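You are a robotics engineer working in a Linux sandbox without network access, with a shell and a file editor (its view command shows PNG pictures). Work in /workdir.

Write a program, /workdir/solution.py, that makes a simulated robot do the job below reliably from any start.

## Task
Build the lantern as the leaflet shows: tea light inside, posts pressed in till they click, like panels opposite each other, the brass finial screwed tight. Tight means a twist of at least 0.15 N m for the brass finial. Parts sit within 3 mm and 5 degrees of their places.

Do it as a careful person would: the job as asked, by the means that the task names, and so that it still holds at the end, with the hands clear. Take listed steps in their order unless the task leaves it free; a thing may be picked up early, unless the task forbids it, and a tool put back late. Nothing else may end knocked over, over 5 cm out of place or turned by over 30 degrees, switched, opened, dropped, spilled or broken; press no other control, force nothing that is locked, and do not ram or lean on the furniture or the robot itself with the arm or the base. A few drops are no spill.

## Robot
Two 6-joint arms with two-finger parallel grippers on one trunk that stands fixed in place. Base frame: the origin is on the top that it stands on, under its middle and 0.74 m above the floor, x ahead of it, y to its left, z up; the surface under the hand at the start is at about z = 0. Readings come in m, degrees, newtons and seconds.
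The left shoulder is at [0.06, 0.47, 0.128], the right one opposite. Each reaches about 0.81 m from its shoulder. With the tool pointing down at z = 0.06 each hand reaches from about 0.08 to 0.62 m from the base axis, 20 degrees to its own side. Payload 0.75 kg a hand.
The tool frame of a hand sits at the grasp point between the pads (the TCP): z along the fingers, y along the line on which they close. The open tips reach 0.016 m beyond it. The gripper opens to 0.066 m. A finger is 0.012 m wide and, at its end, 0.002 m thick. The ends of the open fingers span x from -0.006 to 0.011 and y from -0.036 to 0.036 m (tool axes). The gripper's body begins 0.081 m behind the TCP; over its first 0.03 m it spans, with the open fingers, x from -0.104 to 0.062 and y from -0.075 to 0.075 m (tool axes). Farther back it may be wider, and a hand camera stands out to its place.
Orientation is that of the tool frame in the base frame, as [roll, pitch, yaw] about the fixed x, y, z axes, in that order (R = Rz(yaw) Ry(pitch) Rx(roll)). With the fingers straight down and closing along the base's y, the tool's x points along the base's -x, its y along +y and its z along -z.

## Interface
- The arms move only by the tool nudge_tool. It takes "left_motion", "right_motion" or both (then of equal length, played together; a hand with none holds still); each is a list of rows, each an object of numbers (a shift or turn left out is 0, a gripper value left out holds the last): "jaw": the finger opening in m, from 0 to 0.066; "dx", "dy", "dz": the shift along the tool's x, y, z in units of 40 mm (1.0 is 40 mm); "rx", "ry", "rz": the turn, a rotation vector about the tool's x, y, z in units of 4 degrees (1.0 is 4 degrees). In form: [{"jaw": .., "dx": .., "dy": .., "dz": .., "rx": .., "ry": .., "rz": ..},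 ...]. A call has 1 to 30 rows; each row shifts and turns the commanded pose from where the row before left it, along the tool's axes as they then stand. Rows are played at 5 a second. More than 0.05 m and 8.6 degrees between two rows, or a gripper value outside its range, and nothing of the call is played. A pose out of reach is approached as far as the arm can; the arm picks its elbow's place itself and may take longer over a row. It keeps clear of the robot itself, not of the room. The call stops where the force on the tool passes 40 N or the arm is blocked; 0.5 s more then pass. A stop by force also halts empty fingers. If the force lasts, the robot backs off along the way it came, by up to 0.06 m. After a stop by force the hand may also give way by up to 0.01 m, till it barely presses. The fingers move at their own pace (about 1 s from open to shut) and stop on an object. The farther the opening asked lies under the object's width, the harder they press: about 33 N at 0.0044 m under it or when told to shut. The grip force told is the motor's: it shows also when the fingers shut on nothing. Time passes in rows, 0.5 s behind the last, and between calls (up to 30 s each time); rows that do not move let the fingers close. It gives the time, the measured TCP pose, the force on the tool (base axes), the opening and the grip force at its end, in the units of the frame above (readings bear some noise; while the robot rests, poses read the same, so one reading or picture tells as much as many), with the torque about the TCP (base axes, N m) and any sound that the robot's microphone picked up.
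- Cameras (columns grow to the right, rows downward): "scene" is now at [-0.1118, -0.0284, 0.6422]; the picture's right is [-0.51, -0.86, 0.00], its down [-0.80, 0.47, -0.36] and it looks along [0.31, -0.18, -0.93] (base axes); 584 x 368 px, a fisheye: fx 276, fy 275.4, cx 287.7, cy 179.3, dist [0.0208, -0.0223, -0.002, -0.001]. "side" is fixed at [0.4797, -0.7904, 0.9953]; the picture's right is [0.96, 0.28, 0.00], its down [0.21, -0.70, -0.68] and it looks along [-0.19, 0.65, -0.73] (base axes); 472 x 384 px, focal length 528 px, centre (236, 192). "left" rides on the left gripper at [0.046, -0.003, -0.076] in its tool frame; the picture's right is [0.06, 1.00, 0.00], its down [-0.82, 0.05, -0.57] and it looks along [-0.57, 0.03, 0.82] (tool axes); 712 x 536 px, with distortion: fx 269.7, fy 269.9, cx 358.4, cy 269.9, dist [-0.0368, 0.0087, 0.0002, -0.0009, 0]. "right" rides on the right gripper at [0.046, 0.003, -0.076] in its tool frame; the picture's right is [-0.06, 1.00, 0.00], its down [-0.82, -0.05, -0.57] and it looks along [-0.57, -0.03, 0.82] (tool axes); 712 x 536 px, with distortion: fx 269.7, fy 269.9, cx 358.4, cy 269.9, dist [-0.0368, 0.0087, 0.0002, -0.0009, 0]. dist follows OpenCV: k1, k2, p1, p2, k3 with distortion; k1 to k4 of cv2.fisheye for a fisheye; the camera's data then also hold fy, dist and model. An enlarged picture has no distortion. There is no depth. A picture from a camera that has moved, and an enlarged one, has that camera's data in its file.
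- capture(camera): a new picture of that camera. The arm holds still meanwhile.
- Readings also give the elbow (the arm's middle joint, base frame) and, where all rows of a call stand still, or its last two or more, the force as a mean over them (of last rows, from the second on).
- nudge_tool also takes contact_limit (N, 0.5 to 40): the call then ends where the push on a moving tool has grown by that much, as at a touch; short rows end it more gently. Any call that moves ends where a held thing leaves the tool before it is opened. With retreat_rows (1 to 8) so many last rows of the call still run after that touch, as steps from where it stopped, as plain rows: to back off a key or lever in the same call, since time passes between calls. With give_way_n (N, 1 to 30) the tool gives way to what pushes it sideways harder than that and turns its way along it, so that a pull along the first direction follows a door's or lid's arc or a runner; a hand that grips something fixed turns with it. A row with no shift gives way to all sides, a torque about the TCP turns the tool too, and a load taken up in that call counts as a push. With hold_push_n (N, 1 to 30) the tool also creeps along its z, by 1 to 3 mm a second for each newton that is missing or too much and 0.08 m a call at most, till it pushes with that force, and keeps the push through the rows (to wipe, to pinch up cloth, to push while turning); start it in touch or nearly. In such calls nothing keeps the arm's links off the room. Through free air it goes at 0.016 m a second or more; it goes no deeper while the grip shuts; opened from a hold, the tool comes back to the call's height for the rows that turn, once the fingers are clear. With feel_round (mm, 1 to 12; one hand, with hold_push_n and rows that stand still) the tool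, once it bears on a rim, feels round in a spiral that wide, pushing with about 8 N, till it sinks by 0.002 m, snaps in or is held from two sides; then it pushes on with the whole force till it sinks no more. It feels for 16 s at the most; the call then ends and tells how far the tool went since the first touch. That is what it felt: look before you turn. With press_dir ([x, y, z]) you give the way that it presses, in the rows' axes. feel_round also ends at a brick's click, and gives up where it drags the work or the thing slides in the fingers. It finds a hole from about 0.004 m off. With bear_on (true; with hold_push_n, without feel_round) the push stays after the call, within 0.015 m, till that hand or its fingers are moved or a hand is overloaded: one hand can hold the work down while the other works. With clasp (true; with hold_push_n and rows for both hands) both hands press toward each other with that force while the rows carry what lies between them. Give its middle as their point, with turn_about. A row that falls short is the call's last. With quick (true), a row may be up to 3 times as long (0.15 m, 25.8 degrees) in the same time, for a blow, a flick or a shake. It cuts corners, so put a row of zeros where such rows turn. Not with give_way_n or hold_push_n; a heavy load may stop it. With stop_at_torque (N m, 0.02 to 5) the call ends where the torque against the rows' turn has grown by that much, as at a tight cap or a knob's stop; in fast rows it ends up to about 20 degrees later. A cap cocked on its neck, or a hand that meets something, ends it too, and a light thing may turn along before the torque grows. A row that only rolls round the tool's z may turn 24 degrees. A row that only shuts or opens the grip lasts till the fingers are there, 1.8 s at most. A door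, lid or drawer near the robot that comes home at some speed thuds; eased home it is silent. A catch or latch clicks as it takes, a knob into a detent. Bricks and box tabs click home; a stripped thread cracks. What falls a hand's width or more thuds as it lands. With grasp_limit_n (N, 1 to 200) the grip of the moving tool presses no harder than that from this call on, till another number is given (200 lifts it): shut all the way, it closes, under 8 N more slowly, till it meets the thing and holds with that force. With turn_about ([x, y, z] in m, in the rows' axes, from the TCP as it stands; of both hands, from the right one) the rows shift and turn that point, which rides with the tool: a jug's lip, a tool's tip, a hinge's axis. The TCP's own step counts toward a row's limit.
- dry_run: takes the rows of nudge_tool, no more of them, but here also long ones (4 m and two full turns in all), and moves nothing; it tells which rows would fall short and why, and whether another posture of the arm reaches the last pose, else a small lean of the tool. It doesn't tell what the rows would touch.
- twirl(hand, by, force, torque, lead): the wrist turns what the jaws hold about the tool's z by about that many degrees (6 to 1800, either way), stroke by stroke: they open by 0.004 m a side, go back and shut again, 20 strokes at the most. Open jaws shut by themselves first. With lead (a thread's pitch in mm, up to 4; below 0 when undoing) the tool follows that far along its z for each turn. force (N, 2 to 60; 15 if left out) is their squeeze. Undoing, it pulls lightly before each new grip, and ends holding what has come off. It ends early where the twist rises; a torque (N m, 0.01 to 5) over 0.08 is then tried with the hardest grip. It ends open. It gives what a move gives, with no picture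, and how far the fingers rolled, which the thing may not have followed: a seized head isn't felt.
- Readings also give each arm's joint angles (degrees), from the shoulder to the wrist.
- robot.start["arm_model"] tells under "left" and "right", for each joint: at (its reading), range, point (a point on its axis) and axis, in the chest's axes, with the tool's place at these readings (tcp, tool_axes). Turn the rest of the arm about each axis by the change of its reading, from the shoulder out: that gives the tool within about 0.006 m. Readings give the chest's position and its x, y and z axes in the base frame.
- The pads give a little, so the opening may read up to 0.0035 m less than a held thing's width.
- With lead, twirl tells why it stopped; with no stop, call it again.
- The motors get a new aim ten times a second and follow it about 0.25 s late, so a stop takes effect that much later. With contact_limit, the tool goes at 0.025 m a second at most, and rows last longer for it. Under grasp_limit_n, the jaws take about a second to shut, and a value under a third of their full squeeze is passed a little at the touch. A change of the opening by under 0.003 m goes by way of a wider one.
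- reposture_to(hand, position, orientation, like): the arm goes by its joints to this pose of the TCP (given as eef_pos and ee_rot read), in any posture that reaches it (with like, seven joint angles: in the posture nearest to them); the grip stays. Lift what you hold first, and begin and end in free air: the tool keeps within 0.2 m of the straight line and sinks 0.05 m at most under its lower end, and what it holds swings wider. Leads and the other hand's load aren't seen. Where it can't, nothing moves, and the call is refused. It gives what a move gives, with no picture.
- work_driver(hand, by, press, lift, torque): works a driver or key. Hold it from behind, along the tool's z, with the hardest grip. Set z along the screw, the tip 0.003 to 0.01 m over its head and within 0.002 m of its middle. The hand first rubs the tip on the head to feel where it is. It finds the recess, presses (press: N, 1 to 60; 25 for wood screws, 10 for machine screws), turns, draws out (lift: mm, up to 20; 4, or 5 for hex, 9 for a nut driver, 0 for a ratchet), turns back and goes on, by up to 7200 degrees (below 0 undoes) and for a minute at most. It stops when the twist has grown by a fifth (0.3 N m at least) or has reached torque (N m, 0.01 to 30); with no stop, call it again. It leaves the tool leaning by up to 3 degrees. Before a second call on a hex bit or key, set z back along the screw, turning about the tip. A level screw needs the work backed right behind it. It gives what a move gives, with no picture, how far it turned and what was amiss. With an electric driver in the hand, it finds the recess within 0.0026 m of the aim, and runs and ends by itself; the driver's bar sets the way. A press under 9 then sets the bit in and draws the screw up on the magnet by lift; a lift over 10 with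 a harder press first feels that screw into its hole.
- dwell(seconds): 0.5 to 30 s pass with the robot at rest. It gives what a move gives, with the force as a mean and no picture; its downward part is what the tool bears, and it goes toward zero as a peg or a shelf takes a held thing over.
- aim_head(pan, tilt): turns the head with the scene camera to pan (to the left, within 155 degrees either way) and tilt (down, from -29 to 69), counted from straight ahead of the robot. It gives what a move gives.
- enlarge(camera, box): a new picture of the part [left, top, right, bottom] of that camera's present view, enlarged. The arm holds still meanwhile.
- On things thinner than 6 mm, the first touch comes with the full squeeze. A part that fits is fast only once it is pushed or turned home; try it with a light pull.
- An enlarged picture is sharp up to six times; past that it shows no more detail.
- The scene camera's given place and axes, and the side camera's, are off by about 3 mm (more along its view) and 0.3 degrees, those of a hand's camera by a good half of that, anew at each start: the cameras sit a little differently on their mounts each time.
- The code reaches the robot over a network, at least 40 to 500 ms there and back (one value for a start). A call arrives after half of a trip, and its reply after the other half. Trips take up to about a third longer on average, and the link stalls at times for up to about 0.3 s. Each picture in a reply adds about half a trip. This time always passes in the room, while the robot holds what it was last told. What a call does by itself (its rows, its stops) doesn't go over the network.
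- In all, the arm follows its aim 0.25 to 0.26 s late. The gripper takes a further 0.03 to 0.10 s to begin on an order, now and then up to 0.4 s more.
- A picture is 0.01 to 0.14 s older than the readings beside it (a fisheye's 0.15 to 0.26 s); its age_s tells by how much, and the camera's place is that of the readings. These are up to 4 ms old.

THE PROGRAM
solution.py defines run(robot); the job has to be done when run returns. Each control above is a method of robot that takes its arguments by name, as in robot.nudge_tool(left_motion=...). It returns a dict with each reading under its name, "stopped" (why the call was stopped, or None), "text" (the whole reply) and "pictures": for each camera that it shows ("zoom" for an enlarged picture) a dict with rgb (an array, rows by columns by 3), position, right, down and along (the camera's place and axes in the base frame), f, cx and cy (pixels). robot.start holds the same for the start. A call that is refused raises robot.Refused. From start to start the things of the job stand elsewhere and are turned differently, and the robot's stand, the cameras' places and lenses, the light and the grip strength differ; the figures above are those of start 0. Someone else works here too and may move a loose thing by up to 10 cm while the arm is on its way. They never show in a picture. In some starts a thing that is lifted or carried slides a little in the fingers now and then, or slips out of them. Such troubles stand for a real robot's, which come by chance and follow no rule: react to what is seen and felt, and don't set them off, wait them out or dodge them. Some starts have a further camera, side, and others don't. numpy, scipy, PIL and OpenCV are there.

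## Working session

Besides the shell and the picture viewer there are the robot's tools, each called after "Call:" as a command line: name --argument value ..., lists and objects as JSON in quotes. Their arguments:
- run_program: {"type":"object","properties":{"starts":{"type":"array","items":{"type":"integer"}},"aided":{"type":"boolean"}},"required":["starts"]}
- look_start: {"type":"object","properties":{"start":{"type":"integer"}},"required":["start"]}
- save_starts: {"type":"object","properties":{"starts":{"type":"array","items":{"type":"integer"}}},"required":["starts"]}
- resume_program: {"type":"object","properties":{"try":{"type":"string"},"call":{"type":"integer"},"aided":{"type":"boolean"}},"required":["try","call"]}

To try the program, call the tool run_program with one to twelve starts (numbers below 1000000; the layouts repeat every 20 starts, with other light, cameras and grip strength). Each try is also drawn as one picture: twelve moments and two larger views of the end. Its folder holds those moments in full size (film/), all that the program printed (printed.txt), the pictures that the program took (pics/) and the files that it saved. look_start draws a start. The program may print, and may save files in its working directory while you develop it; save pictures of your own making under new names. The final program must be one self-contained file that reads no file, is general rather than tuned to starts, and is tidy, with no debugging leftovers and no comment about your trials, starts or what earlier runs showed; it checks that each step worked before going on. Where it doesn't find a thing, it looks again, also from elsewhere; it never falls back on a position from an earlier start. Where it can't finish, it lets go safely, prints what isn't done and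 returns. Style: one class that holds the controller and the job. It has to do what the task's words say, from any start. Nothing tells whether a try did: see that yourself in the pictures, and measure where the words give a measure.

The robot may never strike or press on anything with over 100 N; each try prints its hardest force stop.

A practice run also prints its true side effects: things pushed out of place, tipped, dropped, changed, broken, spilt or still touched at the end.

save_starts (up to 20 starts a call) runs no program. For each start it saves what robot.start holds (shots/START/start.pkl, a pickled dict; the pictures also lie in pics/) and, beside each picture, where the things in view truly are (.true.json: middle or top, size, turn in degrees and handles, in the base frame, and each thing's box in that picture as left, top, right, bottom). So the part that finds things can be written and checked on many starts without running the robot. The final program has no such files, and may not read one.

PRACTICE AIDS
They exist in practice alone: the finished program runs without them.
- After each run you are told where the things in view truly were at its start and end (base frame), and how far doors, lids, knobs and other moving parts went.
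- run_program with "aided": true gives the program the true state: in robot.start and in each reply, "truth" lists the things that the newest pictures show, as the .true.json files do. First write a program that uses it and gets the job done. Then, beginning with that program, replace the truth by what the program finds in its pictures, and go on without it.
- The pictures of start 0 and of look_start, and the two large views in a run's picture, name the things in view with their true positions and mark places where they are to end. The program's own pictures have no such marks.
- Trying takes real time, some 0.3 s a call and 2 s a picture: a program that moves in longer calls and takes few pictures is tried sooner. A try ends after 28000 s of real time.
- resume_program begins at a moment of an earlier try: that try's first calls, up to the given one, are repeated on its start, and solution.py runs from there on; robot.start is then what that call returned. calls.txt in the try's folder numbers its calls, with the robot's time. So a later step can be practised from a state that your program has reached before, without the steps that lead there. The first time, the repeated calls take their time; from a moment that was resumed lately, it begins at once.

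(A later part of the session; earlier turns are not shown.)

```bash
cd /workdir; cat src/b_vision.py
```

```text
# ---------------------------------------------------------------------------- pictures

def lens_pose(picture):
    result = pose(picture["position"])
    axes = np.array([picture["right"], picture["down"], picture["along"]]).T
    result[:3, :3] = Rotation.from_matrix(axes).as_matrix()
    return result


def raw_pixels(picture, local):
    """Where points in the camera's frame lie in its plain, distorted picture."""
    side = np.linalg.norm(local[:, :2], axis=1, keepdims=True) + 1e-9
    angle = np.arctan2(side, local[:, 2:])
    first, second = picture.get("dist", (0, 0))[:2]
    radius = angle if picture.get("model") == "fisheye" else np.tan(np.minimum(angle, 1.1))
    radius = radius * (1 + first * radius ** 2 + second * radius ** 4)
    return local[:, :2] / side * radius * picture["f"] + [picture["cx"], picture["cy"]]


def pixels(view, points):
    local = (points - view.lens[:3, 3]) @ view.lens[:3, :3]
    return local[..., :2] / np.maximum(local[..., 2:], 1e-3) * view.f + view.centre


def rays(view, spots):
    flat = (spots - view.centre) / view.f
    return unit(np.concatenate([flat, np.ones_like(flat[..., :1])], -1))


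def on_plane(lens, directions, height=MAT):
    """Where rays of the camera meet a level plane, and after what length."""
    directions = directions @ lens[:3, :3].T
    lengths = (height - lens[2, 3]) / np.minimum(directions[..., 2], -1e-3)
    return lens[:3, 3] + directions * lengths[..., None], lengths


def sample(image, spots):
    spots = spots.astype(np.float32)
    return cv2.remap(image, spots[..., 0], spots[..., 1], cv2.INTER_LINEAR, borderMode=cv2.BORDER_REPLICATE)


def within(view, spots, margin=3):
    return ((spots > margin) & (spots < np.array(view.rgb.shape[1::-1]) - 1 - margin)).all(-1)


def disc(size):
    return cv2.getStructuringElement(cv2.MORPH_ELLIPSE, (int(size) | 1,) * 2)


def bare_mat(points, eye, margin=0.0):
    """Which points of the mat's plane are mat that the board's own fittings leave in sight."""
    def inside(where, solid, extra):
        low, high = solid.corners.min(0)[:2], solid.corners.max(0)[:2]
        return ((where[..., :2] > low - extra) & (where[..., :2] < high + extra)).all(-1)
    bare = inside(points, BOARD, -margin)
    for solid in (SHAPES["base"].solids[0], HOLDER, RACK):
        for share in (0, 0.018 / (eye[2] - MAT)):
            bare &= ~inside(points + (eye - points) * share, solid, margin)
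    return bare


def grid_lines(view):
    """Rays to points on the mat's bright lines, which way each line runs, their weights, and rays to the mat."""
    height, width = view.rgb.shape[:2]
    logs = np.log(view.rgb.astype(np.float32) + 8)
    coarse = rays(view, np.stack(np.meshgrid(np.arange(2, width, 4), np.arange(2, height, 4)), -1))
    ground, lengths = on_plane(view.lens, coarse)
    smooth = cv2.GaussianBlur(logs, (0, 0), 1.5)
    green, light = smooth[..., 1] - smooth[..., 0], smooth[..., 1]
    likely = bare_mat(ground, view.lens[:3, 3], 0.005) & (light[2::4, 2::4] > np.log(60))
    if likely.sum() < 50:
        return None
    level = np.percentile(green[2::4, 2::4][likely], 70)
    usual = np.median(light[2::4, 2::4][likely & (green[2::4, 2::4] > level - 0.03)])
    blur = max(1.0, view.f * 0.01 / np.median(lengths[likely]) / 14)
    mat = ((green > level - 0.06) & (light > usual - 0.5)).astype(np.uint8)
    mat = cv2.morphologyEx(mat, cv2.MORPH_CLOSE, disc(3 * blur))
    row, column = np.nonzero(cv2.erode(mat, disc(6 * blur)))
    grey = cv2.GaussianBlur(logs.mean(-1), (0, 0), blur)
    gx, gy, xx, yy, xy = [cv2.Sobel(grey, cv2.CV_32F, a, b)[row, column] / scale
                          for a, b, scale in ((1, 0, 8), (0, 1, 8), (2, 0, 4), (0, 2, 4), (1, 1, 4))]
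    spread = np.hypot((xx - yy) / 2, xy)
    bend = (xx + yy) / 2 - spread
    angle = 0.5 * np.arctan2(-2 * xy, yy - xx)
    across = np.c_[np.cos(angle), np.sin(angle)]
    offset = across * (-(gx * across[:, 0] + gy * across[:, 1]) / np.minimum(bend, -1e-9))[:, None]
    crest = np.flatnonzero((bend * blur ** 2 < -0.006) & (abs(offset).max(1) < 0.55) & (spread > -0.3 * bend))
    if len(crest) < 200:
        return None
    crest = np.random.default_rng(0).permutation(crest)[:6000]
    spots = np.c_[column, row][crest] + offset[crest]
    directions = rays(view, spots)
    planes = unit(np.cross(directions, rays(view, spots + across[crest, ::-1] * [-1, 1]))) @ view.lens[:3, :3].T
    square = abs(planes[:, :2]).min(1) < 0.22
    weights = np.minimum(bend[crest] / np.median(bend[crest]), 2.0)
    return SimpleNamespace(rays=directions[square], axes=abs(planes[square, :2]).argmax(1), weights=weights[square],
                           blur=blur, mat=coarse[cv2.erode(mat, disc(3))[2::4, 2::4] > 0])


def off_grid(values, axes):
    return (values - GRID_START[axes] + PITCH[axes] / 2) % PITCH[axes] - PITCH[axes] / 2


def grow_grid(view, lines, patch, middle):
    """Fits the camera's pose to a patch of grid lines and then, as it gets surer, to all of them."""
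    each, axes = np.arange(len(lines.axes)), lines.axes
    ground = on_plane(view.lens, lines.rays)[0]
    warps = np.stack(np.meshgrid(*[np.arange(-0.16, 0.161, 0.02)] * 2), -1).reshape(-1, 2)
    goal = np.zeros(len(axes))
    for axis in (0, 1):
        chosen = patch & (axes == axis)
        spans = (warps + np.eye(2)[axis]) @ (ground[chosen] - middle)[:, :2].T
        waves = np.exp(2j * np.pi * spans / PITCH[axis]) @ lines.weights[chosen]
        best = abs(waves).argmax()
        start = middle[axis] - off_grid(middle[axis] + np.angle(waves[best]) / 2 / np.pi * PITCH[axis], axis)
        goal[chosen] = start + spans[best]
    patch = patch & (abs(off_grid(goal, axes)) < 0.002)
    goal -= off_grid(goal, axes)
    lens, prior = view.lens, np.diag([0.02 ** -2] * 3 + [0.07 ** -2] * 3)
    certainty = prior
    for turn in range(14):
        ground, lengths = on_plane(lens, lines.rays)
        reach = ground - lens[:3, 3]
        pull = np.eye(3)[axes]
        pull[:, 2] = -reach[each, axes] / np.minimum(reach[:, 2], -0.005)
        slopes = np.c_[pull, np.cross(reach, pull)]
        noise = np.linalg.norm(pull, axis=1) * lengths / view.f * lines.blur
        if turn < 3:
            errors = ground[each, axes] - goal
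            weights = patch / (1 + (errors / 0.003) ** 2)
        else:
            errors = off_grid(ground[each, axes], axes)
            doubt = (slopes @ np.linalg.inv(certainty) * slopes).sum(1)
            weights = (doubt < MM ** 2) / (1 + errors ** 2 / ((0.6 * noise) ** 2 + doubt)) ** 2
        weights = weights * lines.weights / noise ** 2
        certainty = slopes.T @ (slopes * weights[:, None]) + prior
        lens = moved(lens, -np.linalg.solve(certainty, slopes.T @ (weights * errors) + prior @ gap(view.lens, lens)))
    return lens, np.linalg.inv(certainty), np.mean(abs(errors) < np.minimum(0.8 * noise, MM))


def locate(view, squares=0):
    """The camera's true pose and its covariance, from the mat's grid.

    The pose in view.lens must be right to half a square, or to so many squares more; then the mat's outline decides.
    """
    lines = grid_lines(view)
    if lines is None or len(lines.axes) < 150:
        return None
    ground, lengths = on_plane(view.lens, lines.rays)
    seeds = ground[::max(1, len(ground) // 60)]
    near = np.linalg.norm(ground - seeds[:, None], axis=2) < 0.025
    merits = np.minimum(*[near @ (lines.weights * (lines.axes == axis) * lengths) for axis in (0, 1)])
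    for _ in range(4):
        best = merits.argmax()
        lens, covariance, agreeing = grow_grid(view, lines, near[best], seeds[best])
        if agreeing > 0.7:
            break
        merits = merits * (np.linalg.norm(seeds - seeds[best], axis=1) > 0.03)
    else:
        return None
    if squares:
        mat = on_plane(lens, lines.mat[::max(1, len(lines.mat) // 3000)])[0]
        steps = range(-squares, squares + 1)
        shifts = np.array([(x * PITCH[0], y * PITCH[1], 0) for x in steps for y in steps])
        lens[:3, 3] += shifts[np.argmax([bare_mat(mat + shift, lens[:3, 3] + shift).sum() for shift in shifts])]
    return lens, covariance


def edge_image(view):
    """The picture without the grid's thin lines, in tones whose steps weigh alike in light and shade."""
    line = view.f * 0.0011 / max(view.lens[2, 3] * 1.2, 0.1) + 2.5
    tones = cv2.GaussianBlur(np.sqrt(view.rgb.astype(np.float32) + 4), (0, 0), 0.7)
    return cv2.morphologyEx(tones, cv2.MORPH_OPEN, disc(line))


def edges_near(view, form, frame, spread):
    """For each edge point of a shape in sight: the picture's steps across it, and how the pose moves it."""
    eye = view.lens[:3, 3]
    local_eye = carry(inverse(frame), eye)
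    facing = np.einsum("nkj,nj->nk", form.faces, unit(local_eye - form.points))
    crease = (form.faces[:, 0] * form.faces[:, 1]).sum(1)
    drawn = (facing.max(1) > 0) & ((facing.min(1) < 0) | (crease < 0.6) | (crease > 0.9999))
    points = carry(frame, form.points)
    chosen = np.flatnonzero(drawn & within(view, pixels(view, points)))
    chosen = chosen[in_sight(form.points[chosen], local_eye, form.solids)]
    chosen = chosen[in_sight(points[chosen], eye, view.screens)]
    if len(chosen) < 8:
        return None
    points, outline = points[chosen], facing[chosen].min(1) < 0
    spots = pixels(view, points)
    along = unit(pixels(view, points + form.tangents[chosen] @ frame[:3, :3].T * 1e-4) - spots)
    across = along[:, ::-1] * [1, -1]
    pull = np.stack([((pixels(view, points + 1e-5 * axis) - spots) * across).sum(1) / 1e-5 for axis in np.eye(3)], 1)
    slopes = np.c_[pull, np.cross(points - frame[:3, 3], pull)]
    reach = int(np.clip(3 * np.linalg.norm(slopes @ spread, axis=1).max(), 5, 70))
    offsets = np.arange(-reach - 2, reach + 3)
    line = spots[:, None] + offsets[:, None] * across[:, None]
    profile = sum(sample(view.tones, line + shift * along[:, None]) for shift in (-2, 0, 2)) / 3
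    steps = np.sqrt(((profile[:, 2:] - profile[:, :-2]) ** 2).mean(2))
    before, here, after = steps[:, :-2], steps[:, 1:-1], steps[:, 2:]
    places = offsets[2:-2] + (before - after) / np.minimum(2 * (before + after - 2 * here), -1e-6)
    strengths = np.where(outline[:, None], here / (here + 1.5), 0.4 * here / (here + 0.4))
    outward = np.sign((pull * (form.faces[chosen].sum(1) @ frame[:3, :3].T)).sum(1))
    brighter = (profile[:, 3:-1] - profile[:, 1:-3]).sum(2) * outward[:, None] > 0
    strengths = np.where(brighter | ~(outline & form.dark[chosen])[:, None], strengths, np.minimum(strengths, 0.25))
    strengths = strengths * ((here >= before) & (here > after))
    best = np.argsort(-strengths / (1 + (offsets[2:-2] / reach) ** 2), 1)[:, :4]
    return slopes, np.take_along_axis(places, best, 1).clip(-99, 99), np.take_along_axis(strengths, best, 1)


def fit(form, guess, spread, views):
    """The pose near the guess at which the shape's edges lie on the pictures' edges.

    The columns of spread are the likely errors of the guess.  A random search that narrows down comes first and
    least squares end it.  The result holds the pose, how well the edges match (0 to 1) and the covariance.
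    """
    random = np.random.default_rng(0)
    mean, root = np.zeros(6), np.eye(6)
    for stage in range(5):
        frame, start = moved(guess, spread @ mean), mean
        found = [edges_near(view, form, frame, spread @ root) for view in views]
        found = [each for each in found if each]
        if not found:
            return SimpleNamespace(pose=guess, match=0.0, points=0, covariance=spread @ spread.T)
        slopes, places, strengths = [np.concatenate(column) for column in zip(*found)]
        slopes = slopes @ spread
        if stage < 3:
            some = random.permutation(len(slopes))[:300]
            for _ in range(3):
                trials = mean + random.standard_normal((300, 6)) @ root.T
                slack = 1.0 + 0.4 * np.linalg.norm(slopes[some] @ root, axis=1)
                misses = (((trials - start) @ slopes[some].T)[..., None] - places[some]) / slack[:, None]
                scores = (strengths[some] / (1 + misses ** 2)).max(2).mean(1) - 0.002 * (trials ** 2).sum(1)
                best = trials[np.argsort(-scores)[:20]]
                mean = best.mean(0)
                root = np.linalg.cholesky(0.85 * np.cov(best.T) + 0.15 * root @ root.T)
            continue
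        for _ in range(4):
            misses = places - (slopes @ (mean - start))[:, None]
            votes = strengths / (1 + (misses / 1.2) ** 2) ** 2
            nearest = votes.argmax(1)[:, None]
            weights = np.take_along_axis(votes * strengths, nearest, 1)[:, 0]
            certainty = slopes.T @ (slopes * weights[:, None]) * 0.5 + np.eye(6)
            pull = 0.5 * slopes.T @ (weights * np.take_along_axis(misses, nearest, 1)[:, 0]) - mean
            mean = mean + np.linalg.solve(certainty, pull)
        root = np.linalg.cholesky(np.linalg.inv(certainty))
    return SimpleNamespace(pose=moved(guess, spread @ mean), points=len(slopes),
                           match=(strengths / (1 + (misses / 1.5) ** 2)).max(1).mean(),
                           covariance=spread @ root @ root.T @ spread.T)


def doubt(shifts, turns, axes=np.eye(4), about=(0, 0, 0)):
    """A spread for fit(): errors in mm and degrees along some axes, turning about a point beside the origin."""
    spread = np.zeros((6, 6))
    spread[:3, :3] = axes[:3, :3] * np.array(shifts) * MM
    spread[3:, 3:] = axes[:3, :3] * np.array(turns) * DEG
    spread[:3, 3:] = np.cross(about, spread[3:, 3:].T).T
    return spread
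```

```bash
cd /workdir; cat src/c_arm.py
```

```text
# ---------------------------------------------------------------------------- the controller

JOINT_AXES = np.eye(3)[[2, 1, 1, 2, 1, 2]]
JOINT_RANGE = np.array([[-170, -88, 9, -110, 10, -168], [170, 78, 160, 110, 122, 168]]) * DEG
FRICTION = np.array([0.34, 0.39, 0.33, 0.12, 0.12, 0.26]) * DEG
STIFFNESS = np.array([70, 200, 220, 25, 75, 12])
LEVERS = np.array([0.55, 0.55, 0.4, 0.25, 0.25, 0.2])
WIDEST = 0.066
BACK = 0.045
AWAY = 0.02
HOVER = 0.01
STROKE = 150


def grasp(yaw, tilt, at=(0, 0, 0)):
    """The tool's pose with its pads at a point and its fingers leaning from straight down toward a bearing."""
    result = pose(turn=(0, 0, yaw)) @ pose(turn=(0, 180 - tilt, 0))
    result[:3, 3] = at - result[:3, :3] @ PAD
    return result


def reachable(joints):
    return ((joints > JOINT_RANGE[0]) & (joints < JOINT_RANGE[1])).all()


def new_part(kind, frame=None):
    """A part of the kit: its pose if known, its pose in the tool's frame while held, and in the base's once fitted."""
    return SimpleNamespace(kind=kind, shape=SHAPES[kind], pose=frame, hold=None, seat=None)


class Unfinished(Exception):
    """The job can't go on."""


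class Mishap(Exception):
    """A step went wrong, and is worth another try."""


class Lantern:
    def __init__(self, robot):
        self.robot = robot
        self.readings = dict(robot.start)
        self.plain = dict(robot.start["pictures"])
        self.stand = np.eye(4)
        self.scene = None
        self.parts = {}
        self.steps = list(STEPS)
        self.clicks = 0
        self.arms = {hand: self.describe_arm(hand) for hand in HANDS}

    def ask(self, control, **arguments):
        reply = getattr(self.robot, control)(**arguments)
        self.readings.update(reply)
        heard = str(reply.get("heard", ""))
        self.clicks += heard.count("snap") - heard.count("pop")
        if "commanded pose is now the measured one" in reply["text"]:
            for hand in HANDS:
                if hand + "_motion" in arguments or hand == arguments.get("hand"):
                    self.arms[hand].aim, self.arms[hand].planned = self.read_pose(hand), None
        return reply

    # ------------------------------------------------------------------------ the arms' model

    def describe_arm(self, hand):
        model = self.robot.start["arm_model"][hand]
        points = np.array([model["point"][joint] for joint in (1, 3, 5)] + [model["tcp"]])
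        upper, fore, tool = np.linalg.norm(np.diff(points, axis=0), axis=1)
        errors = np.tile([0.8 * MM] * 3 + [0.1 * DEG] * 3, (8, 1))
        errors[0], errors[7] = [5 * MM] * 3 + [0.6 * DEG] * 3, [1.7 * MM] * 3 + [0.2 * DEG] * 3
        errors[6] *= 0.1
        errors[1:7, 3:] += JOINT_AXES * DEG
        read = self.read_pose(hand)
        return SimpleNamespace(shoulder=points[0] + self.readings["chest position"], lengths=(upper, fore, tool),
                               mount=inverse(read) @ lens_pose(self.plain[hand]), aim=read, planned=None,
                               sag=np.zeros(6), way=np.zeros(6),
                               error_sizes=errors.ravel(), errors=np.zeros((8, 6)), sightings=[], held=None)

    def read_pose(self, hand):
        turn = Rotation.from_euler("xyz", self.readings[hand + "_ee_rot"], degrees=True).as_rotvec(degrees=True)
        return pose(self.readings[hand + "_eef_pos"], turn)

    def links(self, hand, joints):
        """The frames of the arm's foot, its six joints and the tool, as the motors reckon them."""
        upper, fore, tool = self.arms[hand].lengths
        frames = [pose(self.arms[hand].shoulder)]
        for angle, axis, length in zip(joints, JOINT_AXES, (0, 0, upper, fore, 0, 0)):
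            frames.append(frames[-1] @ pose(UP * length, axis * angle / DEG))
        return frames + [frames[-1] @ pose(UP * tool)]

    def joints(self, hand, read):
        upper, fore, tool = self.arms[hand].lengths
        x, y, z = read[:3, 3] - tool * read[:3, 2] - self.arms[hand].shoulder
        waist = np.arctan2(y, x)
        elbow = np.arccos(np.clip((x * x + y * y + z * z - upper ** 2 - fore ** 2) / (2 * upper * fore), -1, 1))
        shoulder = np.arctan2(np.hypot(x, y), z) - np.arctan2(fore * np.sin(elbow), upper + fore * np.cos(elbow))
        wrist = (pose(turn=(0, -(shoulder + elbow) / DEG, 0)) @ pose(turn=(0, 0, -waist / DEG)) @ read)[:3, :3]
        return np.array([waist, shoulder, elbow, np.arctan2(wrist[1, 2], wrist[0, 2]),
                         np.arccos(np.clip(wrist[2, 2], -1, 1)), np.arctan2(wrist[2, 1], -wrist[2, 0])])

    def warp(self, hand, frames):
        """What turns a read pose into the true one in the board's frame, at this posture."""
        result = self.stand
        for frame, error in zip(frames, self.arms[hand].errors):
            result = result @ frame @ moved(np.eye(4), error) @ inverse(frame)
        return result

    def tool_at(self, hand, joints):
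        frames = self.links(hand, joints)
        return self.warp(hand, frames[:7]) @ frames[7]

    def posture(self, hand):
        return self.joints(hand, self.read_pose(hand))

    def tool(self, hand):
        return self.tool_at(hand, self.posture(hand))

    def posture_for(self, hand, tool, rounds=3):
        """The joint readings at which the tool truly has this pose."""
        joints = self.joints(hand, inverse(self.stand) @ tool)
        for _ in range(rounds):
            joints = self.joints(hand, inverse(self.warp(hand, self.links(hand, joints)[:7])) @ tool)
        return joints

    def lens_frames(self, hand, read_lens):
        return self.links(hand, self.joints(hand, read_lens @ inverse(self.arms[hand].mount)))[:7] + [read_lens]

    def calibrate(self, hand, read_lens, true_lens, covariance):
        """Adds a sighting of the grid and finds the small errors of the links that explain all sightings best."""
        arm = self.arms[hand]
        noise = np.linalg.inv(np.linalg.cholesky(covariance + np.diag([0.35 * MM] * 3 + [0.07 * DEG] * 3) ** 2))
        frames = self.lens_frames(hand, read_lens)
        slopes = np.hstack([doubt([1 / MM] * 3, [1 / DEG] * 3, self.stand @ frame,
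                                  self.stand[:3, :3] @ (frame - read_lens)[:3, 3]) for frame in frames])
        arm.sightings.append((frames, true_lens, noise, noise @ slopes * arm.error_sizes))
        slopes = np.vstack([sighting[3] for sighting in arm.sightings])
        for _ in range(2):
            misses = np.concatenate([noise @ gap(self.warp(hand, frames) @ frames[7], seen)
                                     for frames, seen, noise, _ in arm.sightings])
            step = np.linalg.solve(slopes.T @ slopes + np.eye(48), slopes.T @ misses - arm.errors.ravel() / arm.error_sizes)
            arm.errors = arm.errors + (step * arm.error_sizes).reshape(8, 6)

    # ------------------------------------------------------------------------ moving

    def rows(self, hand, aims):
        rows, arm = [], self.arms[hand]
        for aim in aims:
            step = gap(arm.aim, aim)
            count = int(max(np.linalg.norm(step[:3]) / 0.045, np.linalg.norm(step[3:]) / (8 * DEG))) + 1
            for _ in range(count):
                local = (step.reshape(2, 3) / count) @ arm.aim[:3, :3] / [[0.04], [4 * DEG]]
                rows.append(dict(zip(("dx", "dy", "dz", "rx", "ry", "rz"), local.ravel().tolist())))
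                arm.aim = moved(arm.aim, step / count)
        return rows

    def play(self, hand, aims, jaw=None):
        rows = self.rows(hand, aims)
        if jaw is not None:
            rows[0]["jaw"] = float(jaw)
        for first in range(0, len(rows), 30):
            stopped = self.ask("nudge_tool", **{hand + "_motion": rows[first:first + 30]})["stopped"]
            if stopped:
                self.arms[hand].aim, self.arms[hand].planned = self.read_pose(hand), None
                raise Mishap(f"the {hand} arm was stopped: {stopped}")

    def follow(self, hand, path, jaw=None, gain=0.7, push=0):
        """Moves through postures, aiming beyond each by what friction, weight and a push hold the joints back.

        The gain tells how much of the miss at the end is put down to weight; it is nought where things may touch.
        """
        arm, aims = self.arms[hand], []
        starts = [self.posture(hand) if arm.planned is None else arm.planned, *path]
        for before, joints, extra in zip(starts, path, np.broadcast_to(push, (len(path), 6))):
            arm.way = np.clip(arm.way + (joints - before) / (0.06 * DEG), -1, 1)
            aims.append(self.links(hand, joints + arm.sag + FRICTION * arm.way + extra)[7])
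        arm.planned = path[-1]
        self.play(hand, aims, jaw)
        arm.sag = np.clip(arm.sag + gain * np.clip(path[-1] - self.posture(hand), -DEG, DEG), -2.5 * DEG, 2.5 * DEG)

    def line(self, hand, start, goal, pace):
        """Postures along a straight line of the tool, so far apart, ending gently."""
        step = gap(start, goal)
        count = int(max(np.linalg.norm(step[:3]), 0.2 * np.linalg.norm(step[3:])) / pace) + 1
        shares = [*np.arange(1, count) / count, *([1 - 0.3 / count] if count > 1 else []), 1]
        return [self.posture_for(hand, moved(start, step * share)) for share in shares]

    def glide(self, hand, goal, pace=0.012, **options):
        self.follow(hand, self.line(hand, self.tool(hand), goal, pace), **options)

    def approach(self, hand, goal, back, point=PAD, short=0.0, slack=1.2 * MM, tries=4):
        """Comes to a pose, or a share short of it, from some way back and with every joint sliding.

        That can be repeated closely, so it is done again until a point of the tool arrives where it should.
        """
        end = self.posture_for(hand, goal)
        run = end - self.posture_for(hand, pose(back) @ goal)
        run = np.copysign(np.maximum(abs(run), 0.25 * DEG), run)
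        path = [end - run * (short + share * (1 - short)) for share in (1, 1, 0.65, 0.35, 0.15, 0)]
        for _ in range(tries):
            self.follow(hand, path, gain=0.55)
            miss = carry(self.tool(hand), point) - carry(self.tool_at(hand, path[-1]), point)
            self.note('near', np.round(miss * 1000, 1), gmm(self.tool_at(hand, path[-1]), self.tool(hand))[3:])
            if np.linalg.norm(miss * [1, 1, 0.7]) < slack:
                return True
        return False

    def bear_down(self, hand, forces=(0,), drive=0, point=PAD):
        """Aims where the arm is, but for these forces in turn, straight down at a point of the tool.

        Only the shoulder is helped over its friction (drive: 1 down, -1 up), so that nothing pushes sideways.
        """
        arm, joints = self.arms[hand], self.posture(hand)
        frames = self.links(hand, joints)
        levers = [np.cross(frame[:3, :3] @ axis, carry(frames[7], point) - frame[:3, 3])[2]
                  for frame, axis in zip(frames[1:], JOINT_AXES)]
        arm.planned, arm.way = joints, np.eye(6)[1] * drive
        self.follow(hand, [joints] * len(forces), gain=0, push=-np.outer(forces, levers) / STIFFNESS)

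    def roll(self, hand, angle, pace, **options):
        """Turns the last joint alone, by so much a row, and tells whether something stopped it."""
        arm, count = self.arms[hand], int(np.ceil(abs(angle) / pace))
        stopped = self.ask("nudge_tool", **{hand + "_motion": [{"rz": angle / count / 4}] * count}, **options)["stopped"]
        if stopped:
            arm.aim, arm.planned = self.read_pose(hand), None
        else:
            arm.aim, arm.planned = arm.aim @ pose(turn=(0, 0, angle)), arm.planned + np.eye(6)[5] * angle * DEG
        return bool(stopped)

    def set_jaw(self, hand, opening, **options):
        return self.ask("nudge_tool", **{hand + "_motion": [{"jaw": float(opening)}]}, **options)

    # ------------------------------------------------------------------------ keeping clear

    def fixtures(self):
        pedestals = [placed([PEDESTAL], self.stand @ pose(arm.shoulder * [1, 1, 0]))[0] for arm in self.arms.values()]
        return placed([TABLE, BOARD, HOLDER, RACK] + SURROUNDINGS, np.eye(4)) + placed(MAST, self.stand) + pedestals

    def part_solids(self, without=()):
        return [solid for name, part in self.parts.items() if name not in without and part.pose is not None
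                for solid in placed(part.shape.solids, part.pose)]

    def arm_solids(self, hand, lens=True):
        opening, joints = self.readings[hand + "_width"], self.posture(hand)
        frames = self.links(hand, joints)
        gripper = finger(opening, 1) + finger(opening, -1) + PALM + [LENS] * lens
        return (placed(gripper, self.tool_at(hand, joints))
                + placed([prism(-35, 335, 84)], self.stand @ frames[2]) + placed([prism(-35, 335, 84)], self.stand @ frames[3]))

    def obstacles(self, hand, without=()):
        other = HANDS[hand == "left"]
        return self.fixtures() + self.part_solids((*without, self.arms[hand].held)) + self.arm_solids(other)

    def hand_skin(self, opening, load=None):
        """Points on the gripper, and on what it holds, with the room that each needs."""
        blade = FINGER_SKIN + [0, opening / 2, 0]
        points = np.r_[blade, blade * [1, -1, 1], PALM_SKIN]
        room = np.interp(points[:, 2], (-0.08, 0.0), (0.005, 0.002))
        if load is not None:
            points, room = np.r_[points, load], np.r_[room, np.zeros(len(load))]
        return points, room

    def clearance(self, hand, joints, tool, skin, solids):
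        """How far the gripper and the forearm stay from the solids."""
        frames = self.links(hand, joints)
        forearm = carry(self.stand, np.linspace(frames[3][:3, 3], frames[5][:3, 3], 9))
        points, room = np.r_[carry(tool, skin[0]), forearm], np.r_[skin[1], np.full(9, 0.045)]
        near = [solid for solid, far in zip(solids, distances(points[::16], solids).min(0)) if far < 0.11]
        return min((distances(points, near).min(1) - room).min(), 0.05) if near else 0.05

    def load_skin(self, hand):
        part = self.parts.get(self.arms[hand].held)
        return carry(part.hold, part.shape.skin) if part else None

    def route(self, hand, goal, jaw):
        """Postures that lead to a pose by the joints, rising on the way as far as they must to keep clear."""
        start, end = self.posture(hand), self.posture_for(hand, goal)
        skin = self.hand_skin(max(jaw, self.readings[hand + "_width"]), self.load_skin(hand))
        solids = self.obstacles(hand)

        def room(joints):
            tool = self.tool_at(hand, joints)
            return self.clearance(hand, joints, tool, skin, solids), tool[:3, 3]

        def between(first, second, pace):
            count = int(np.linalg.norm((second - first) * LEVERS) / pace) + 1
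            return list(np.linspace(first, second, count + 1)[1:])

        def free(first, second):
            path = between(first, second, 0.02)
            for joints in path[1::3] + path[0::3] + path[2::3]:
                clear, at = room(joints)
                if clear < min(0.02, *[0.8 * near - 2 * MM + 0.1 * np.linalg.norm(at - there) for near, there in ends]):
                    return False
            return True

        def lifts(joints):
            read = self.links(hand, joints)[7]
            inward = unit((self.arms[hand].shoulder - read[:3, 3]) * [1, 1, 0])
            lifted = [self.joints(hand, pose((UP + back * inward) * height) @ read)
                      for height in (0.02, 0.045, 0.075, 0.11, 0.16, 0.22) for back in (0, 0.6)]
            lifted += [joints + np.array([0, -1, 0, 0, 1, 0]) * angle * DEG for angle in (6, 12, 20, 30)]
            return [joints] + [each for each in lifted if reachable(each) and free(joints, each)]

        ends = [room(start), room(end)]
        vias = (start, end)
        if not free(*vias):
            ups, downs = lifts(start), lifts(end)
            pairs = sorted([(up, down) for up in ups for down in downs],
                           key=lambda pair: np.linalg.norm((np.array(pair) - [start, end]) * LEVERS, axis=1).sum())
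            vias = next((pair for pair in pairs if free(*pair)), None)
            if vias is None:
                return None
        path = [start] + between(start, vias[0], 0.02) + between(*vias, 0.04) + between(vias[1], end, 0.02)
        while len(path) > 1 and np.allclose(path[-1], end):
            path.pop()
        return path[1:] + [end + 0.3 * (path[-1] - end), end]

    def travel(self, hand, goal, jaw=None):
        path = self.route(hand, goal, jaw or 0)
        if path is None:
            raise Unfinished(f"the {hand} arm finds no clear way")
        self.follow(hand, path, jaw)

    def parking(self, hand):
        side = 1 if hand == "left" else -1
        return self.stand @ grasp(-10 * side, 0, self.arms[hand].shoulder + [0.22, -0.02 * side, 0.14])

    def park(self, hand):
        if np.linalg.norm(gap(self.tool(hand), self.parking(hand))[:3]) > 0.03:
            self.travel(hand, self.parking(hand))

    # ------------------------------------------------------------------------ looking

    def look(self, camera, target, span):
        """An enlarged picture, so many pixels of the plain one wide, around a place."""
        plain = self.plain[camera]
        height, width = plain["rgb"].shape[:2]
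        lens = self.scene if camera == "scene" else self.tool(camera) @ self.arms[camera].mount
        half = np.array([span, span if camera == "scene" else span * height / width]) / 2
        middle = np.clip(raw_pixels(plain, carry(inverse(lens), [target]))[0], half, np.array([width, height]) - half)
        box = [int(round(edge)) for edge in np.r_[middle - half, middle + half]]
        picture = self.ask("enlarge", camera=camera, box=box)["pictures"]["zoom"]
        view = SimpleNamespace(rgb=picture["rgb"], f=picture["f"], centre=np.array([picture["cx"], picture["cy"]]) - 0.5,
                               lens=lens, camera=camera, located=False)
        if camera != "scene":
            read = lens_pose(picture)
            view.lens = self.warp(camera, self.lens_frames(camera, read)) @ read
            sure = len(self.arms[camera].sightings) >= 3
            found = locate(view, 0 if sure else 3)
            if found and (not sure or (abs(gap(view.lens, found[0])) < [4 * MM] * 3 + [DEG] * 3).all()):
                self.calibrate(camera, read, *found)
                view.lens, view.located = found[0], True
            view.posture = self.joints(camera, read @ inverse(self.arms[camera].mount))
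        view.tones = edge_image(view)
        view.robot = [solid for hand in HANDS for solid in self.arm_solids(hand, hand != camera)]
        return view

    def measure(self, name, guess, spread, views):
        others = placed([BOARD, HOLDER, RACK], np.eye(4)) + self.part_solids([name])
        for view in views:
            view.screens = others + view.robot
        return fit(self.parts[name].shape, guess, spread, views)

    def find_board(self):
        """Finds the green mat in the scene camera's view, and with its grid the camera's true pose."""
        for pan, tilt in ((0, 62), (12, 56), (-12, 66)):
            self.ask("aim_head", pan=pan, tilt=tilt)
            self.plain["scene"] = self.ask("capture", camera="scene")["pictures"]["scene"]
            self.scene = read = lens_pose(self.plain["scene"])
            view = self.look("scene", on_plane(read, UP)[0], 280)
            logs = np.log(cv2.GaussianBlur(view.rgb.astype(np.float32), (0, 0), 2) + 8)
            green = (logs[..., 1] - logs[..., 0]) * (logs[..., 1] > np.log(60)) - (logs[..., 1] <= np.log(60))
            cells = np.stack(np.meshgrid(np.arange(-0.5, 0.5, 0.004), np.arange(-0.6, 0.6, 0.004), [MAT], indexing="ij"), -1)[:, :, 0]
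            pattern = cells[90:185, 65:235]
            pattern = bare_mat(pattern, UP * 99).astype(np.float32)
            trials = []
            for yaw in range(-15, 16, 3):
                frame = pose((0.3, 0, 0), (0, 0, yaw))
                flat = sample(np.clip(green, *np.percentile(green, (35, 92))).astype(np.float32), pixels(view, carry(frame, cells)))
                _, score, _, (column, row) = cv2.minMaxLoc(cv2.matchTemplate(flat, pattern, cv2.TM_CCOEFF))
                trials.append((score, yaw, frame @ pose(((row - 90) * 0.004, (column - 65) * 0.004, 0))))
            view.lens = inverse(max(trials)[2]) @ read
            found = locate(view, 2)
            if found:
                self.scene = view.lens = found[0]
                origin = on_plane(read, unit(inverse(self.scene)[:3, 3]), 0.0)[0]
                self.stand = inverse(pose(origin, (0, 0, yaw_of(read @ inverse(self.scene)))))
                self.parts["base"] = new_part("base", pose(UP * MAT))
                self.parts["base"].seat = np.eye(4)
                view.robot = []
                base = self.measure("base", pose(UP * MAT), doubt((2, 2, 0.1), (0.05, 0.05, 1)), [view])
                if base.match > 0.2:
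                    self.parts["base"].pose = base.pose
                    return view
        raise Unfinished("the board is not in sight")
```

```bash
cd /workdir; cat src/d_plan.py
```

```text
    # ------------------------------------------------------------------------ planning grips

    def opening_for(self, name):
        return min(self.parts[name].shape.width + 0.016, WIDEST)

    def grips(self, name, frame):
        """The tool's poses in the frame of a part that has this pose, in groups of like ones, the best group first."""
        form = self.parts[name].shape
        if lean_of(frame) > LYING:
            height = form.grips[0][1] * MM
            waist = carry(frame, UP * np.clip(height, 0.010, 0.05))
            waist[2] = max(waist[2], floor_at(waist) + 0.0125)
            bearing = np.arctan2(frame[1, 2], frame[0, 2]) / DEG
            return [[inverse(frame) @ grasp(bearing + flip, tilt, waist)]
                    for flip, tilt in ((180, 52), (0, -42), (180, 40), (0, 0), (180, 0), (0, 25), (180, 25), (0, -25), (180, -25))]
        groups = []
        for tilt, height in form.grips:
            tips = 0.007 * np.cos(tilt * DEG) + max(0.007 * np.sin(tilt * DEG), -0.005 * np.sin(tilt * DEG))
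            groups.append([grasp(yaw, tilt, UP * (height * MM + tips)) for yaw in np.arange(form.turns) * 360 / form.turns])
        return groups

    def strain(self, hand, tool, back, lift, skin, solids, limit):
        """How awkward it is to have the tool here, to draw it back and to raise it, if that is under the limit."""
        joints = self.joints(hand, inverse(self.stand) @ tool)
        if not reachable(joints):
            return None
        poses = [tool] + [tool @ pose(UP * -share * back) for share in (0.2, 0.55, 1)]
        poses += [raised(tool, height) for height in np.linspace(0, lift, int(lift / 0.03) + 2)[1:]]
        error = inverse(self.warp(hand, self.links(hand, joints)[:7]))
        postures = np.array([self.joints(hand, error @ each) for each in poses])
        _, _, elbow, roll, pitch, twist = postures.T / DEG
        effort = ((max(0, 45 - elbow.min()) / 25) ** 2 + (abs(roll).max() / 70) ** 2
                  + (max(0, 35 - pitch.min()) / 15) ** 2 + (abs(twist).max() / 170) ** 4)
        if effort > limit or not reachable(postures):
            return None
        room = []
        for joints, each in zip(postures, poses):
            room.append(self.clearance(hand, joints, each, skin, solids))
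            if room[-1] < 0:
                return None
        effort += 2 * max(0, 1 - min(room[1:]) / 0.008)
        return effort if effort < limit else None

    def easiest(self, hand, name, tools, back, lift, solids, limit=np.inf):
        """The least strain of these poses of the tool at a part, and which of them has it."""
        skin, best = self.hand_skin(self.opening_for(name)), None
        for index, tool in enumerate(tools):
            strain = self.strain(hand, tool, back, lift, skin, solids, best[0] if best else limit)
            best = best if strain is None else (strain, index)
        return best

    def plan(self, name, start, goals, rise, solids, groups=None, limit=np.inf):
        """The hand and grip that suit both taking a part at one pose and setting it down at one of some others."""
        best, form = None, self.parts[name].shape
        for rank, grips in enumerate(groups or self.grips(name, start)):
            if distances(carry(grips[0], PALM_SKIN), form.solids).min() < 0.005:
                continue
            for hand in HANDS:
                spare = (best.strain if best else limit) - 0.15 * rank
                take = self.easiest(hand, name, [start @ grip for grip in grips], BACK, form.lift, solids, spare)
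                put = take and self.easiest(hand, name, [goal @ grips[take[1]] for goal in goals], AWAY, rise, solids,
                                            spare - take[0])
                if put:
                    best = SimpleNamespace(name=name, hand=hand, grip=grips[take[1]], goal=goals[put[1]],
                                           strain=take[0] + put[0] + 0.15 * rank)
        return best

    def site(self, name):
        """The solids that will stand about when a part's turn comes, and the pose of its seat."""
        kinds = [kind for kind, _ in self.steps]
        turn, base = kinds.index(self.parts[name].kind), self.parts["base"].pose
        gone = [other for other, part in self.parts.items() if part.kind in kinds[:turn] and part.seat is None]
        built = [solid for kind, seat in self.steps[:turn] for solid in placed(SHAPES[kind].solids, base @ seat)]
        return self.fixtures() + self.part_solids([name, *gone]) + built, base @ self.steps[turn][1]

    def plan_fitting(self, name, start, limit=np.inf):
        """A plan that ends with the part in its seat."""
        part, (solids, seat) = self.parts[name], self.site(name)
        rise = part.shape.rims[0] + HOVER
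        if lean_of(start) > LYING and part.kind != "post":
            return None
        if part.kind != "finial":
            return self.plan(name, start, turned(seat, part.shape.turns), rise, solids, limit=limit)
        # The wrist screws it on, so it is held along its axis; that leans a little if the arm is too short otherwise.
        for lean, most in ((0, 3), (1.5, 3), (3, 4), (4.5, limit)):
            axes = [unit(np.cross(seat[:3, 3] - carry(self.stand, arm.shoulder), UP)) for arm in self.arms.values()]
            goals = [goal for axis in axes for goal in turned(moved(seat, np.r_[0, 0, 0, axis * lean * DEG]), 6)]
            plan = self.plan(name, start, goals, rise, solids, self.grips(name, start)[:1], most)
            if plan:
                return plan
        return None

    def free_spots(self, name, solids):
        """Level places with room around them that both arms reach, the best first."""
        spots = np.array([(x, y, 0) for x in np.arange(-0.2, 0.17, 0.02) for y in np.arange(-0.26, 0.27, 0.02)])
        spots[:, 2] = floor_at(spots)
        size = np.linalg.norm(self.parts[name].shape.corners - self.parts[name].shape.corners.mean(0), axis=1).max()
        low, high = [distances(spots + UP * height, solids[2:]).min(1) for height in (0.008, 0.1)]
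        reach = np.max([np.linalg.norm(spots - carry(self.stand, arm.shoulder), axis=1) for arm in self.arms.values()], 0)
        level = abs(distances(spots, [BOARD_SIDES])[:, 0]) > size + 0.004
        merit = np.minimum(low - size, 0.04) + np.minimum(high, 0.1) - 0.4 * np.maximum(reach, 0.55)
        merit[~level | (low < size + 0.012)] = -np.inf
        chosen = []
        while len(chosen) < 6 and merit.max() > -np.inf:
            chosen.append(spots[merit.argmax()])
            merit[np.linalg.norm(spots - chosen[-1], axis=1) < 0.06] = -np.inf
        return chosen

    def plan_detour(self, name, start, solids, again=True):
        """A plan that sets the part down somewhere from where it is easier to go on: upright, if it lies."""
        part, lean = self.parts[name], lean_of(start)
        leans = [0] if lean < LYING else [lean] if part.kind == "post" else [max(0, lean - 94), *[lean] * again]
        spots = self.free_spots(name, solids + self.site(name)[0][2:])
        for lean, spot in [(lean, spot) for lean in leans for spot in spots]:
            goals = [resting(part.shape, spot, yaw, lean) for yaw in range(0, 360, 30)]
            for _ in range(1 if lean < LYING else 6):
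                plan = self.plan(name, start, goals, HOVER, solids)
                if not plan:
                    break
                after = plan.goal if lean > LYING else resting(part.shape, spot, yaw_of(plan.goal), 0)
                if self.plan_fitting(name, after, 4) or (lean > LYING and again and self.plan_detour(name, after, solids, False)):
                    return plan
                goals = [goal for goal in goals if abs(gap(goal, plan.goal)).max() > 0.6]
        return None
```

```bash
cd /workdir; cat src/f_job.py
```

```text
    # ------------------------------------------------------------------------ taking and setting down

    def holding(self, hand):
        width = self.parts[self.arms[hand].held].shape.width
        return max(width - 0.004, 0.0006) < self.readings[hand + "_width"] < width + 0.004

    def take(self, plan):
        hand, name = plan.hand, plan.name
        part, arm = self.parts[name], self.arms[hand]
        self.park(HANDS[hand == "left"])
        self.travel(hand, part.pose @ plan.grip @ pose(UP * -BACK), self.opening_for(name))
        self.confirm(name, hand)
        tool = part.pose @ plan.grip
        if lean_of(part.pose) < 4:
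            tool = pose(carry(tool, PAD), (0, 0, yaw_of(part.pose))) @ pose(-carry(plan.grip, PAD)) @ plan.grip
        self.glide(hand, tool @ pose(UP * -0.012))
        self.approach(hand, tool, tool[:3, 2] * -0.008, slack=1.5 * MM)
        self.set_jaw(hand, 0)
        arm.held, part.hold = name, pose(carry(inverse(self.tool(hand)), tool[:3, 3]) * [1, 0, 1]) @ inverse(plan.grip)
        self.note('gripped', gmm(tool, self.tool(hand)), self.readings[hand + "_width"])
        if not self.holding(hand):
            raise Mishap(f"the fingers missed the {name}")
        self.glide(hand, raised(self.tool(hand), part.shape.lift), 0.006)

    def confirm(self, name, hand):
        part = self.parts[name]
        view = self.look(hand, carry(part.pose, part.shape.corners.mean(0)), 420)
        spread = doubt((1, 1, 0.3), (1, 1, 1.5)) if part.shape.lift > 0.03 else doubt((3, 3, 0.5), (1, 1, 5))
        part.pose = self.measure(name, part.pose, spread, [view]).pose

    def move_base(self, frame):
        """Notes where the base is, with all that is fitted to it."""
        for part in self.parts.values():
            if part.seat is not None:
                part.pose = frame @ part.seat

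    def inspect(self, hand):
        """Measures how the held part sits in the fingers and where its seat is, in the same pictures."""
        name, base = self.arms[hand].held, self.parts["base"]
        part = self.parts[name]
        foot = (self.tool(hand) @ part.hold)[:3, 3]
        views = [self.look(hand, foot, 440), self.look("scene", foot * [0.5, 0.5, 1] + UP * 0.02, 110)]
        tool = self.tool(hand)
        part.pose = tool @ part.hold
        seen = self.measure(name, part.pose, doubt((2, 1, 2), (1.5, 3, 1.5), tool, carry(tool, PAD) - foot), views)
        part.pose, part.hold = seen.pose, inverse(tool) @ seen.pose
        if self.parts["roof"].seat is None:
            self.move_base(self.measure("base", base.pose, doubt((2, 2, 0.1), (0.05, 0.05, 1.5)), views).pose)
        else:
            self.find_roof(views)

    def find_roof(self, views):
        roof = self.parts["roof"]
        self.move_base(self.measure("roof", roof.pose, doubt((2, 2, 0.3), (0.1, 0.1, 1.5)), views).pose @ inverse(roof.seat))

    def seat(self):
        """Where the part whose turn it is belongs."""
        return self.parts["base"].pose @ self.steps[0][1]

    def height(self, hand, goal):
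        return (self.tool(hand) @ self.parts[self.arms[hand].held].hold - goal)[2, 3]

    def lower(self, hand, goal, start, end, pace):
        """Takes the held part straight from one height over a pose to another, and tells how far it stays above that."""
        grip = inverse(self.parts[self.arms[hand].held].hold)
        heights = np.linspace(start, end, int(abs(end - start) / pace) + 2)
        self.follow(hand, [self.posture_for(hand, raised(goal, height) @ grip) for height in heights], gain=0)
        return self.height(hand, goal) - end

    def let_go(self, hand):
        name = self.arms[hand].held
        self.parts[name].pose = self.tool(hand) @ self.parts[name].hold
        self.bear_down(hand)
        self.set_jaw(hand, self.opening_for(name))
        self.draw_back(hand)

    def draw_back(self, hand):
        self.arms[hand].held = None
        tool, skin, solids = self.tool(hand), self.hand_skin(self.readings[hand + "_width"]), self.obstacles(hand)
        back = AWAY
        for farther in (0.035, 0.05):
            end = tool @ pose(UP * -farther)
            joints = self.posture_for(hand, end)
            if not reachable(joints) or self.clearance(hand, joints, end, skin, solids) < 0.001:
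                break
            back = farther
        self.glide(hand, tool @ pose(UP * -back), 0.008)

    def tap_in(self, hand, turn):
        """Takes the held part down past each rim, from a little higher again and again till it finds the way."""
        part = self.parts[self.arms[hand].held]
        self.travel(hand, raised(self.seat() @ turn, part.shape.rims[0] + HOVER) @ inverse(part.hold))
        self.inspect(hand)
        for rim in part.shape.rims:
            for attempt in range(16):
                if attempt % 4 == 3:
                    self.lower(hand, self.seat() @ turn, rim, rim + 0.005, 0.004)
                    self.inspect(hand)
                stray = min(attempt // 2, 4) * 0.2 * MM * np.array([np.cos(2.4 * attempt), np.sin(2.4 * attempt), 0])
                aim = pose(stray) @ self.seat() @ turn
                self.approach(hand, raised(aim, rim) @ inverse(part.hold), UP * 0.006, part.hold[:3, 3], 0.3, 1.0 * MM)
                aimed = gmm(self.seat() @ turn, self.tool(hand) @ part.hold)
                short = self.lower(hand, aim, rim + 0.0005, rim - 0.004, 0.0016)
                self.note('TRY', part.kind, rim, aimed, gmm(self.seat() @ turn, self.tool(hand) @ part.hold), self.readings[hand + "_wrist_force"], 'IN' if short < 0.002 else 'blocked')
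                if short < 0.002:
                    break
            else:
                raise Unfinished(f"the {part.kind} doesn't go in")
        if part.kind != "finial":
            self.lower(hand, self.seat() @ turn, rim - 0.004, -0.001, 0.004)
            self.note('down', gmm(self.seat() @ turn, self.tool(hand) @ part.hold), self.readings[hand + "_wrist_force"])

    def slip_in(self, hand, turn):
        """Leans the held post so that one corner of its foot dips into the socket, draws that corner into the
        socket's own, stands the post up and presses it till it clicks."""
        name = self.arms[hand].held
        post, rim = self.parts[name], SHAPES["post"].rims[0]

        def tool_for(way, lean, inset, height):
            corner = np.r_[way[:2] * (8.4 - inset), height] * MM + UP * rim
            return self.seat() @ pose(corner, np.cross(UP, way) * lean) @ pose(way * -0.008) @ turn @ inverse(post.hold)

        def corner(way):
            at = carry(inverse(self.seat()) @ self.tool(hand) @ post.hold @ inverse(turn), way * 0.008) - UP * rim
            return 8.4 - way[:2] * at[:2] / MM, at[2] / MM

        def move(way, *stations):
            self.follow(hand, [self.posture_for(hand, tool_for(way, *station)) for station in stations], gain=0)
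            self.note('  move', np.round(np.hstack(stations[-1]), 1), '->', np.round(np.hstack(corner(way)), 1), self.readings[hand + "_wrist_force"])
            return corner(way)

        skin, solids = self.hand_skin(0.016), self.fixtures() + self.part_solids([name])
        options = [(self.strain(hand, tool_for(way, lean, 3, -3), 0.004, 0.025, skin, solids, np.inf), way, lean)
                   for way in np.c_[CORNERS, np.zeros(4)] for lean in (8, 5.5, 3)]
        options = sorted([option for option in options if option[0] is not None], key=lambda option: option[0] - option[2])
        self.note('options', [(round(a, 1), b[:2].tolist(), c) for a, b, c in options[:5]])
        for _, way, lean in [option for option in options[:3] for _ in range(2)]:
            self.travel(hand, tool_for(way, lean, 3, 9))
            self.inspect(hand)
            dip = 13.8 * np.tan(lean * DEG)
            self.approach(hand, tool_for(way, lean, 3, 1), UP * 0.006, post.hold[:3, 3], 0.2, 1.5 * MM)
            inset, touch = move(way, *[(lean, 3, height) for height in np.linspace(0, -dip - 2, 4)])
            aim, height = np.full(2, -1.5), touch
            for _ in range(4):
                if not -dip - 2.2 < height < -0.3 * dip:
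                    break
                move(way, *[(lean, 3 + (aim - 3) * share, touch + 0.3) for share in (0.3, 0.7, 1, 1)])
                inset, height = move(way, *[(lean, aim, touch - depth) for depth in (1.5, 3, 4.5, 5.5)])
                aim = aim - np.clip(inset + 1.2, 0.5, 2.5)
            if height <= -dip - 2.2:
                break
            move(way, (lean, 2, 0), (lean, 3, 4), (lean, 3, 9))
        else:
            raise Unfinished("a post doesn't go into its socket")
        inset = np.clip(inset, -1, 1.5)
        move(way, *[(lean * share, inset - 0.6 * share, -8 + 3 * share) for share in (0.8, 0.6, 0.4, 0.2, 0.05, 0)])
        clicks = self.clicks
        move(way, (0, inset, -9.5), (0, inset, -10.5))
        for force in (4, 7, 10, 14, 18, 24):
            if self.clicks > clicks or self.height(hand, self.seat()) < -0.005:
                break
            self.bear_down(hand, (force - 1.5, force), 1, post.hold[:3, 3])
            self.note('pressed', force, gmm(self.seat() @ turn, self.tool(hand) @ post.hold), self.readings[hand + "_wrist_force"])

    def press_corner(self, x, y):
        """Presses straight down on the roof over one post with shut fingers, till it clicks or has borne enough."""
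        spot = carry(self.parts["roof"].pose, np.array([46 * x, 46 * y, 8.1 + 7 + 3]) * MM)
        skin, solids = self.hand_skin(0), self.fixtures() + self.part_solids()
        options = [((self.strain(hand, tool, 0.01, 0.02, skin, solids, np.inf) or np.inf) + tilt / 10, hand, tool)
                   for hand in HANDS for tilt in (0, 10, 25) for yaw in range(0, 360, 30)
                   for tool in [grasp(yaw, tilt, spot + UP * tilt * 0.0001)]]
        strain, hand, tool = min(options, key=lambda option: option[0])
        self.note('PRESS', x, y, hand, mm(tool), round(strain, 1), self.clicks)
        self.park(HANDS[hand == "left"])
        self.travel(hand, raised(tool, 0.015), 0)
        self.approach(hand, tool, UP * 0.006, slack=2.5 * MM)
        clicks = self.clicks
        for _ in range(6):
            height = self.tool(hand)[2, 3]
            self.bear_down(hand, (2.5, 2.5), 1)
            self.note(' sink', gmm(tool, self.tool(hand)), self.readings[hand + "_wrist_force"], self.clicks)
            if height - self.tool(hand)[2, 3] < 0.5 * MM and self.tool(hand)[2, 3] < tool[2, 3] - 1.5 * MM:
                break
        force = 2.5
        while self.clicks <= clicks and force < 12 and self.tool(hand)[2, 3] > tool[2, 3] - 0.008:
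            force += 2.5
            self.bear_down(hand, (force - 1.2, force), 1)
            self.note(' press', force, gmm(tool, self.tool(hand)), self.readings[hand + "_wrist_force"], self.clicks)
        self.bear_down(hand, (force * 0.8, force * 0.5, force * 0.2, -1, -3, -6, -10), -1)
        self.note(' lift', gmm(tool, self.tool(hand)), self.readings[hand + "_wrist_force"], self.clicks)

    def press_posts(self, rounds=4):
        """Goes round the roof's corners till all posts that were knocked loose have clicked home again."""
        for x, y in CORNERS * rounds:
            if self.clicks < len(CORNERS):
                self.press_corner(x, y)

    def regrip(self, hand, lean):
        """Lets go of the finial, winds the wrist back, and takes it again with the wrist's axis on the stud's."""
        arm = self.arms[hand]
        self.bear_down(hand)
        self.set_jaw(hand, 0.05)
        arm.held = None
        tool = self.tool(hand)
        tool[:3, :3] = (moved(tool, np.r_[0, 0, 0, np.cross(tool[:3, 2], lean)]))[:3, :3]
        tool[2, 3] = self.seat()[2, 3] + 0.030
        self.glide(hand, tool, 0.004)
        self.roll(hand, -STROKE - arm.planned[5] / DEG, 23)
        tool = self.tool_at(hand, arm.planned)
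        self.find_roof([self.look(hand, self.seat()[:3, 3], 560)])
        tool[:3, 3] = carry(self.seat(), UP * 0.0225)
        self.approach(hand, tool, UP * 0.005, np.zeros(3), slack=1.0 * MM)
        self.bear_down(hand)
        self.set_jaw(hand, 0)
        arm.held = "finial"
        self.note('grip', gmm(tool, self.tool(hand)), self.readings[hand + "_width"])
        if not self.holding(hand):
            raise Unfinished("the finial is not where it was")

    def fit_next(self):
        kind, seat = self.steps[0]
        plan = None
        for name, part in self.parts.items():
            if part.kind == kind and part.seat is None:
                plan = self.plan_fitting(name, part.pose, plan.strain if plan else np.inf) or plan
        part, base = self.parts[plan.name], self.parts["base"]
        self.note('PLAN', plan.name, plan.hand, mm(part.pose @ plan.grip), round(plan.strain, 1))
        self.take(plan)
        (self.slip_in if kind == "post" else self.tap_in)(plan.hand, inverse(self.seat()) @ plan.goal)
        if kind == "finial":
            self.screw(plan.hand, (plan.goal @ plan.grip)[:3, 2])
        self.let_go(plan.hand)
        self.steps.pop(0)
        part.seat, part.pose = seat, base.pose @ seat
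        if kind == "post":
            base.shape = joined(base.shape, self.parts.pop(plan.name).shape, seat)
        self.check(str(len(self.steps)))
        return plan.hand
```

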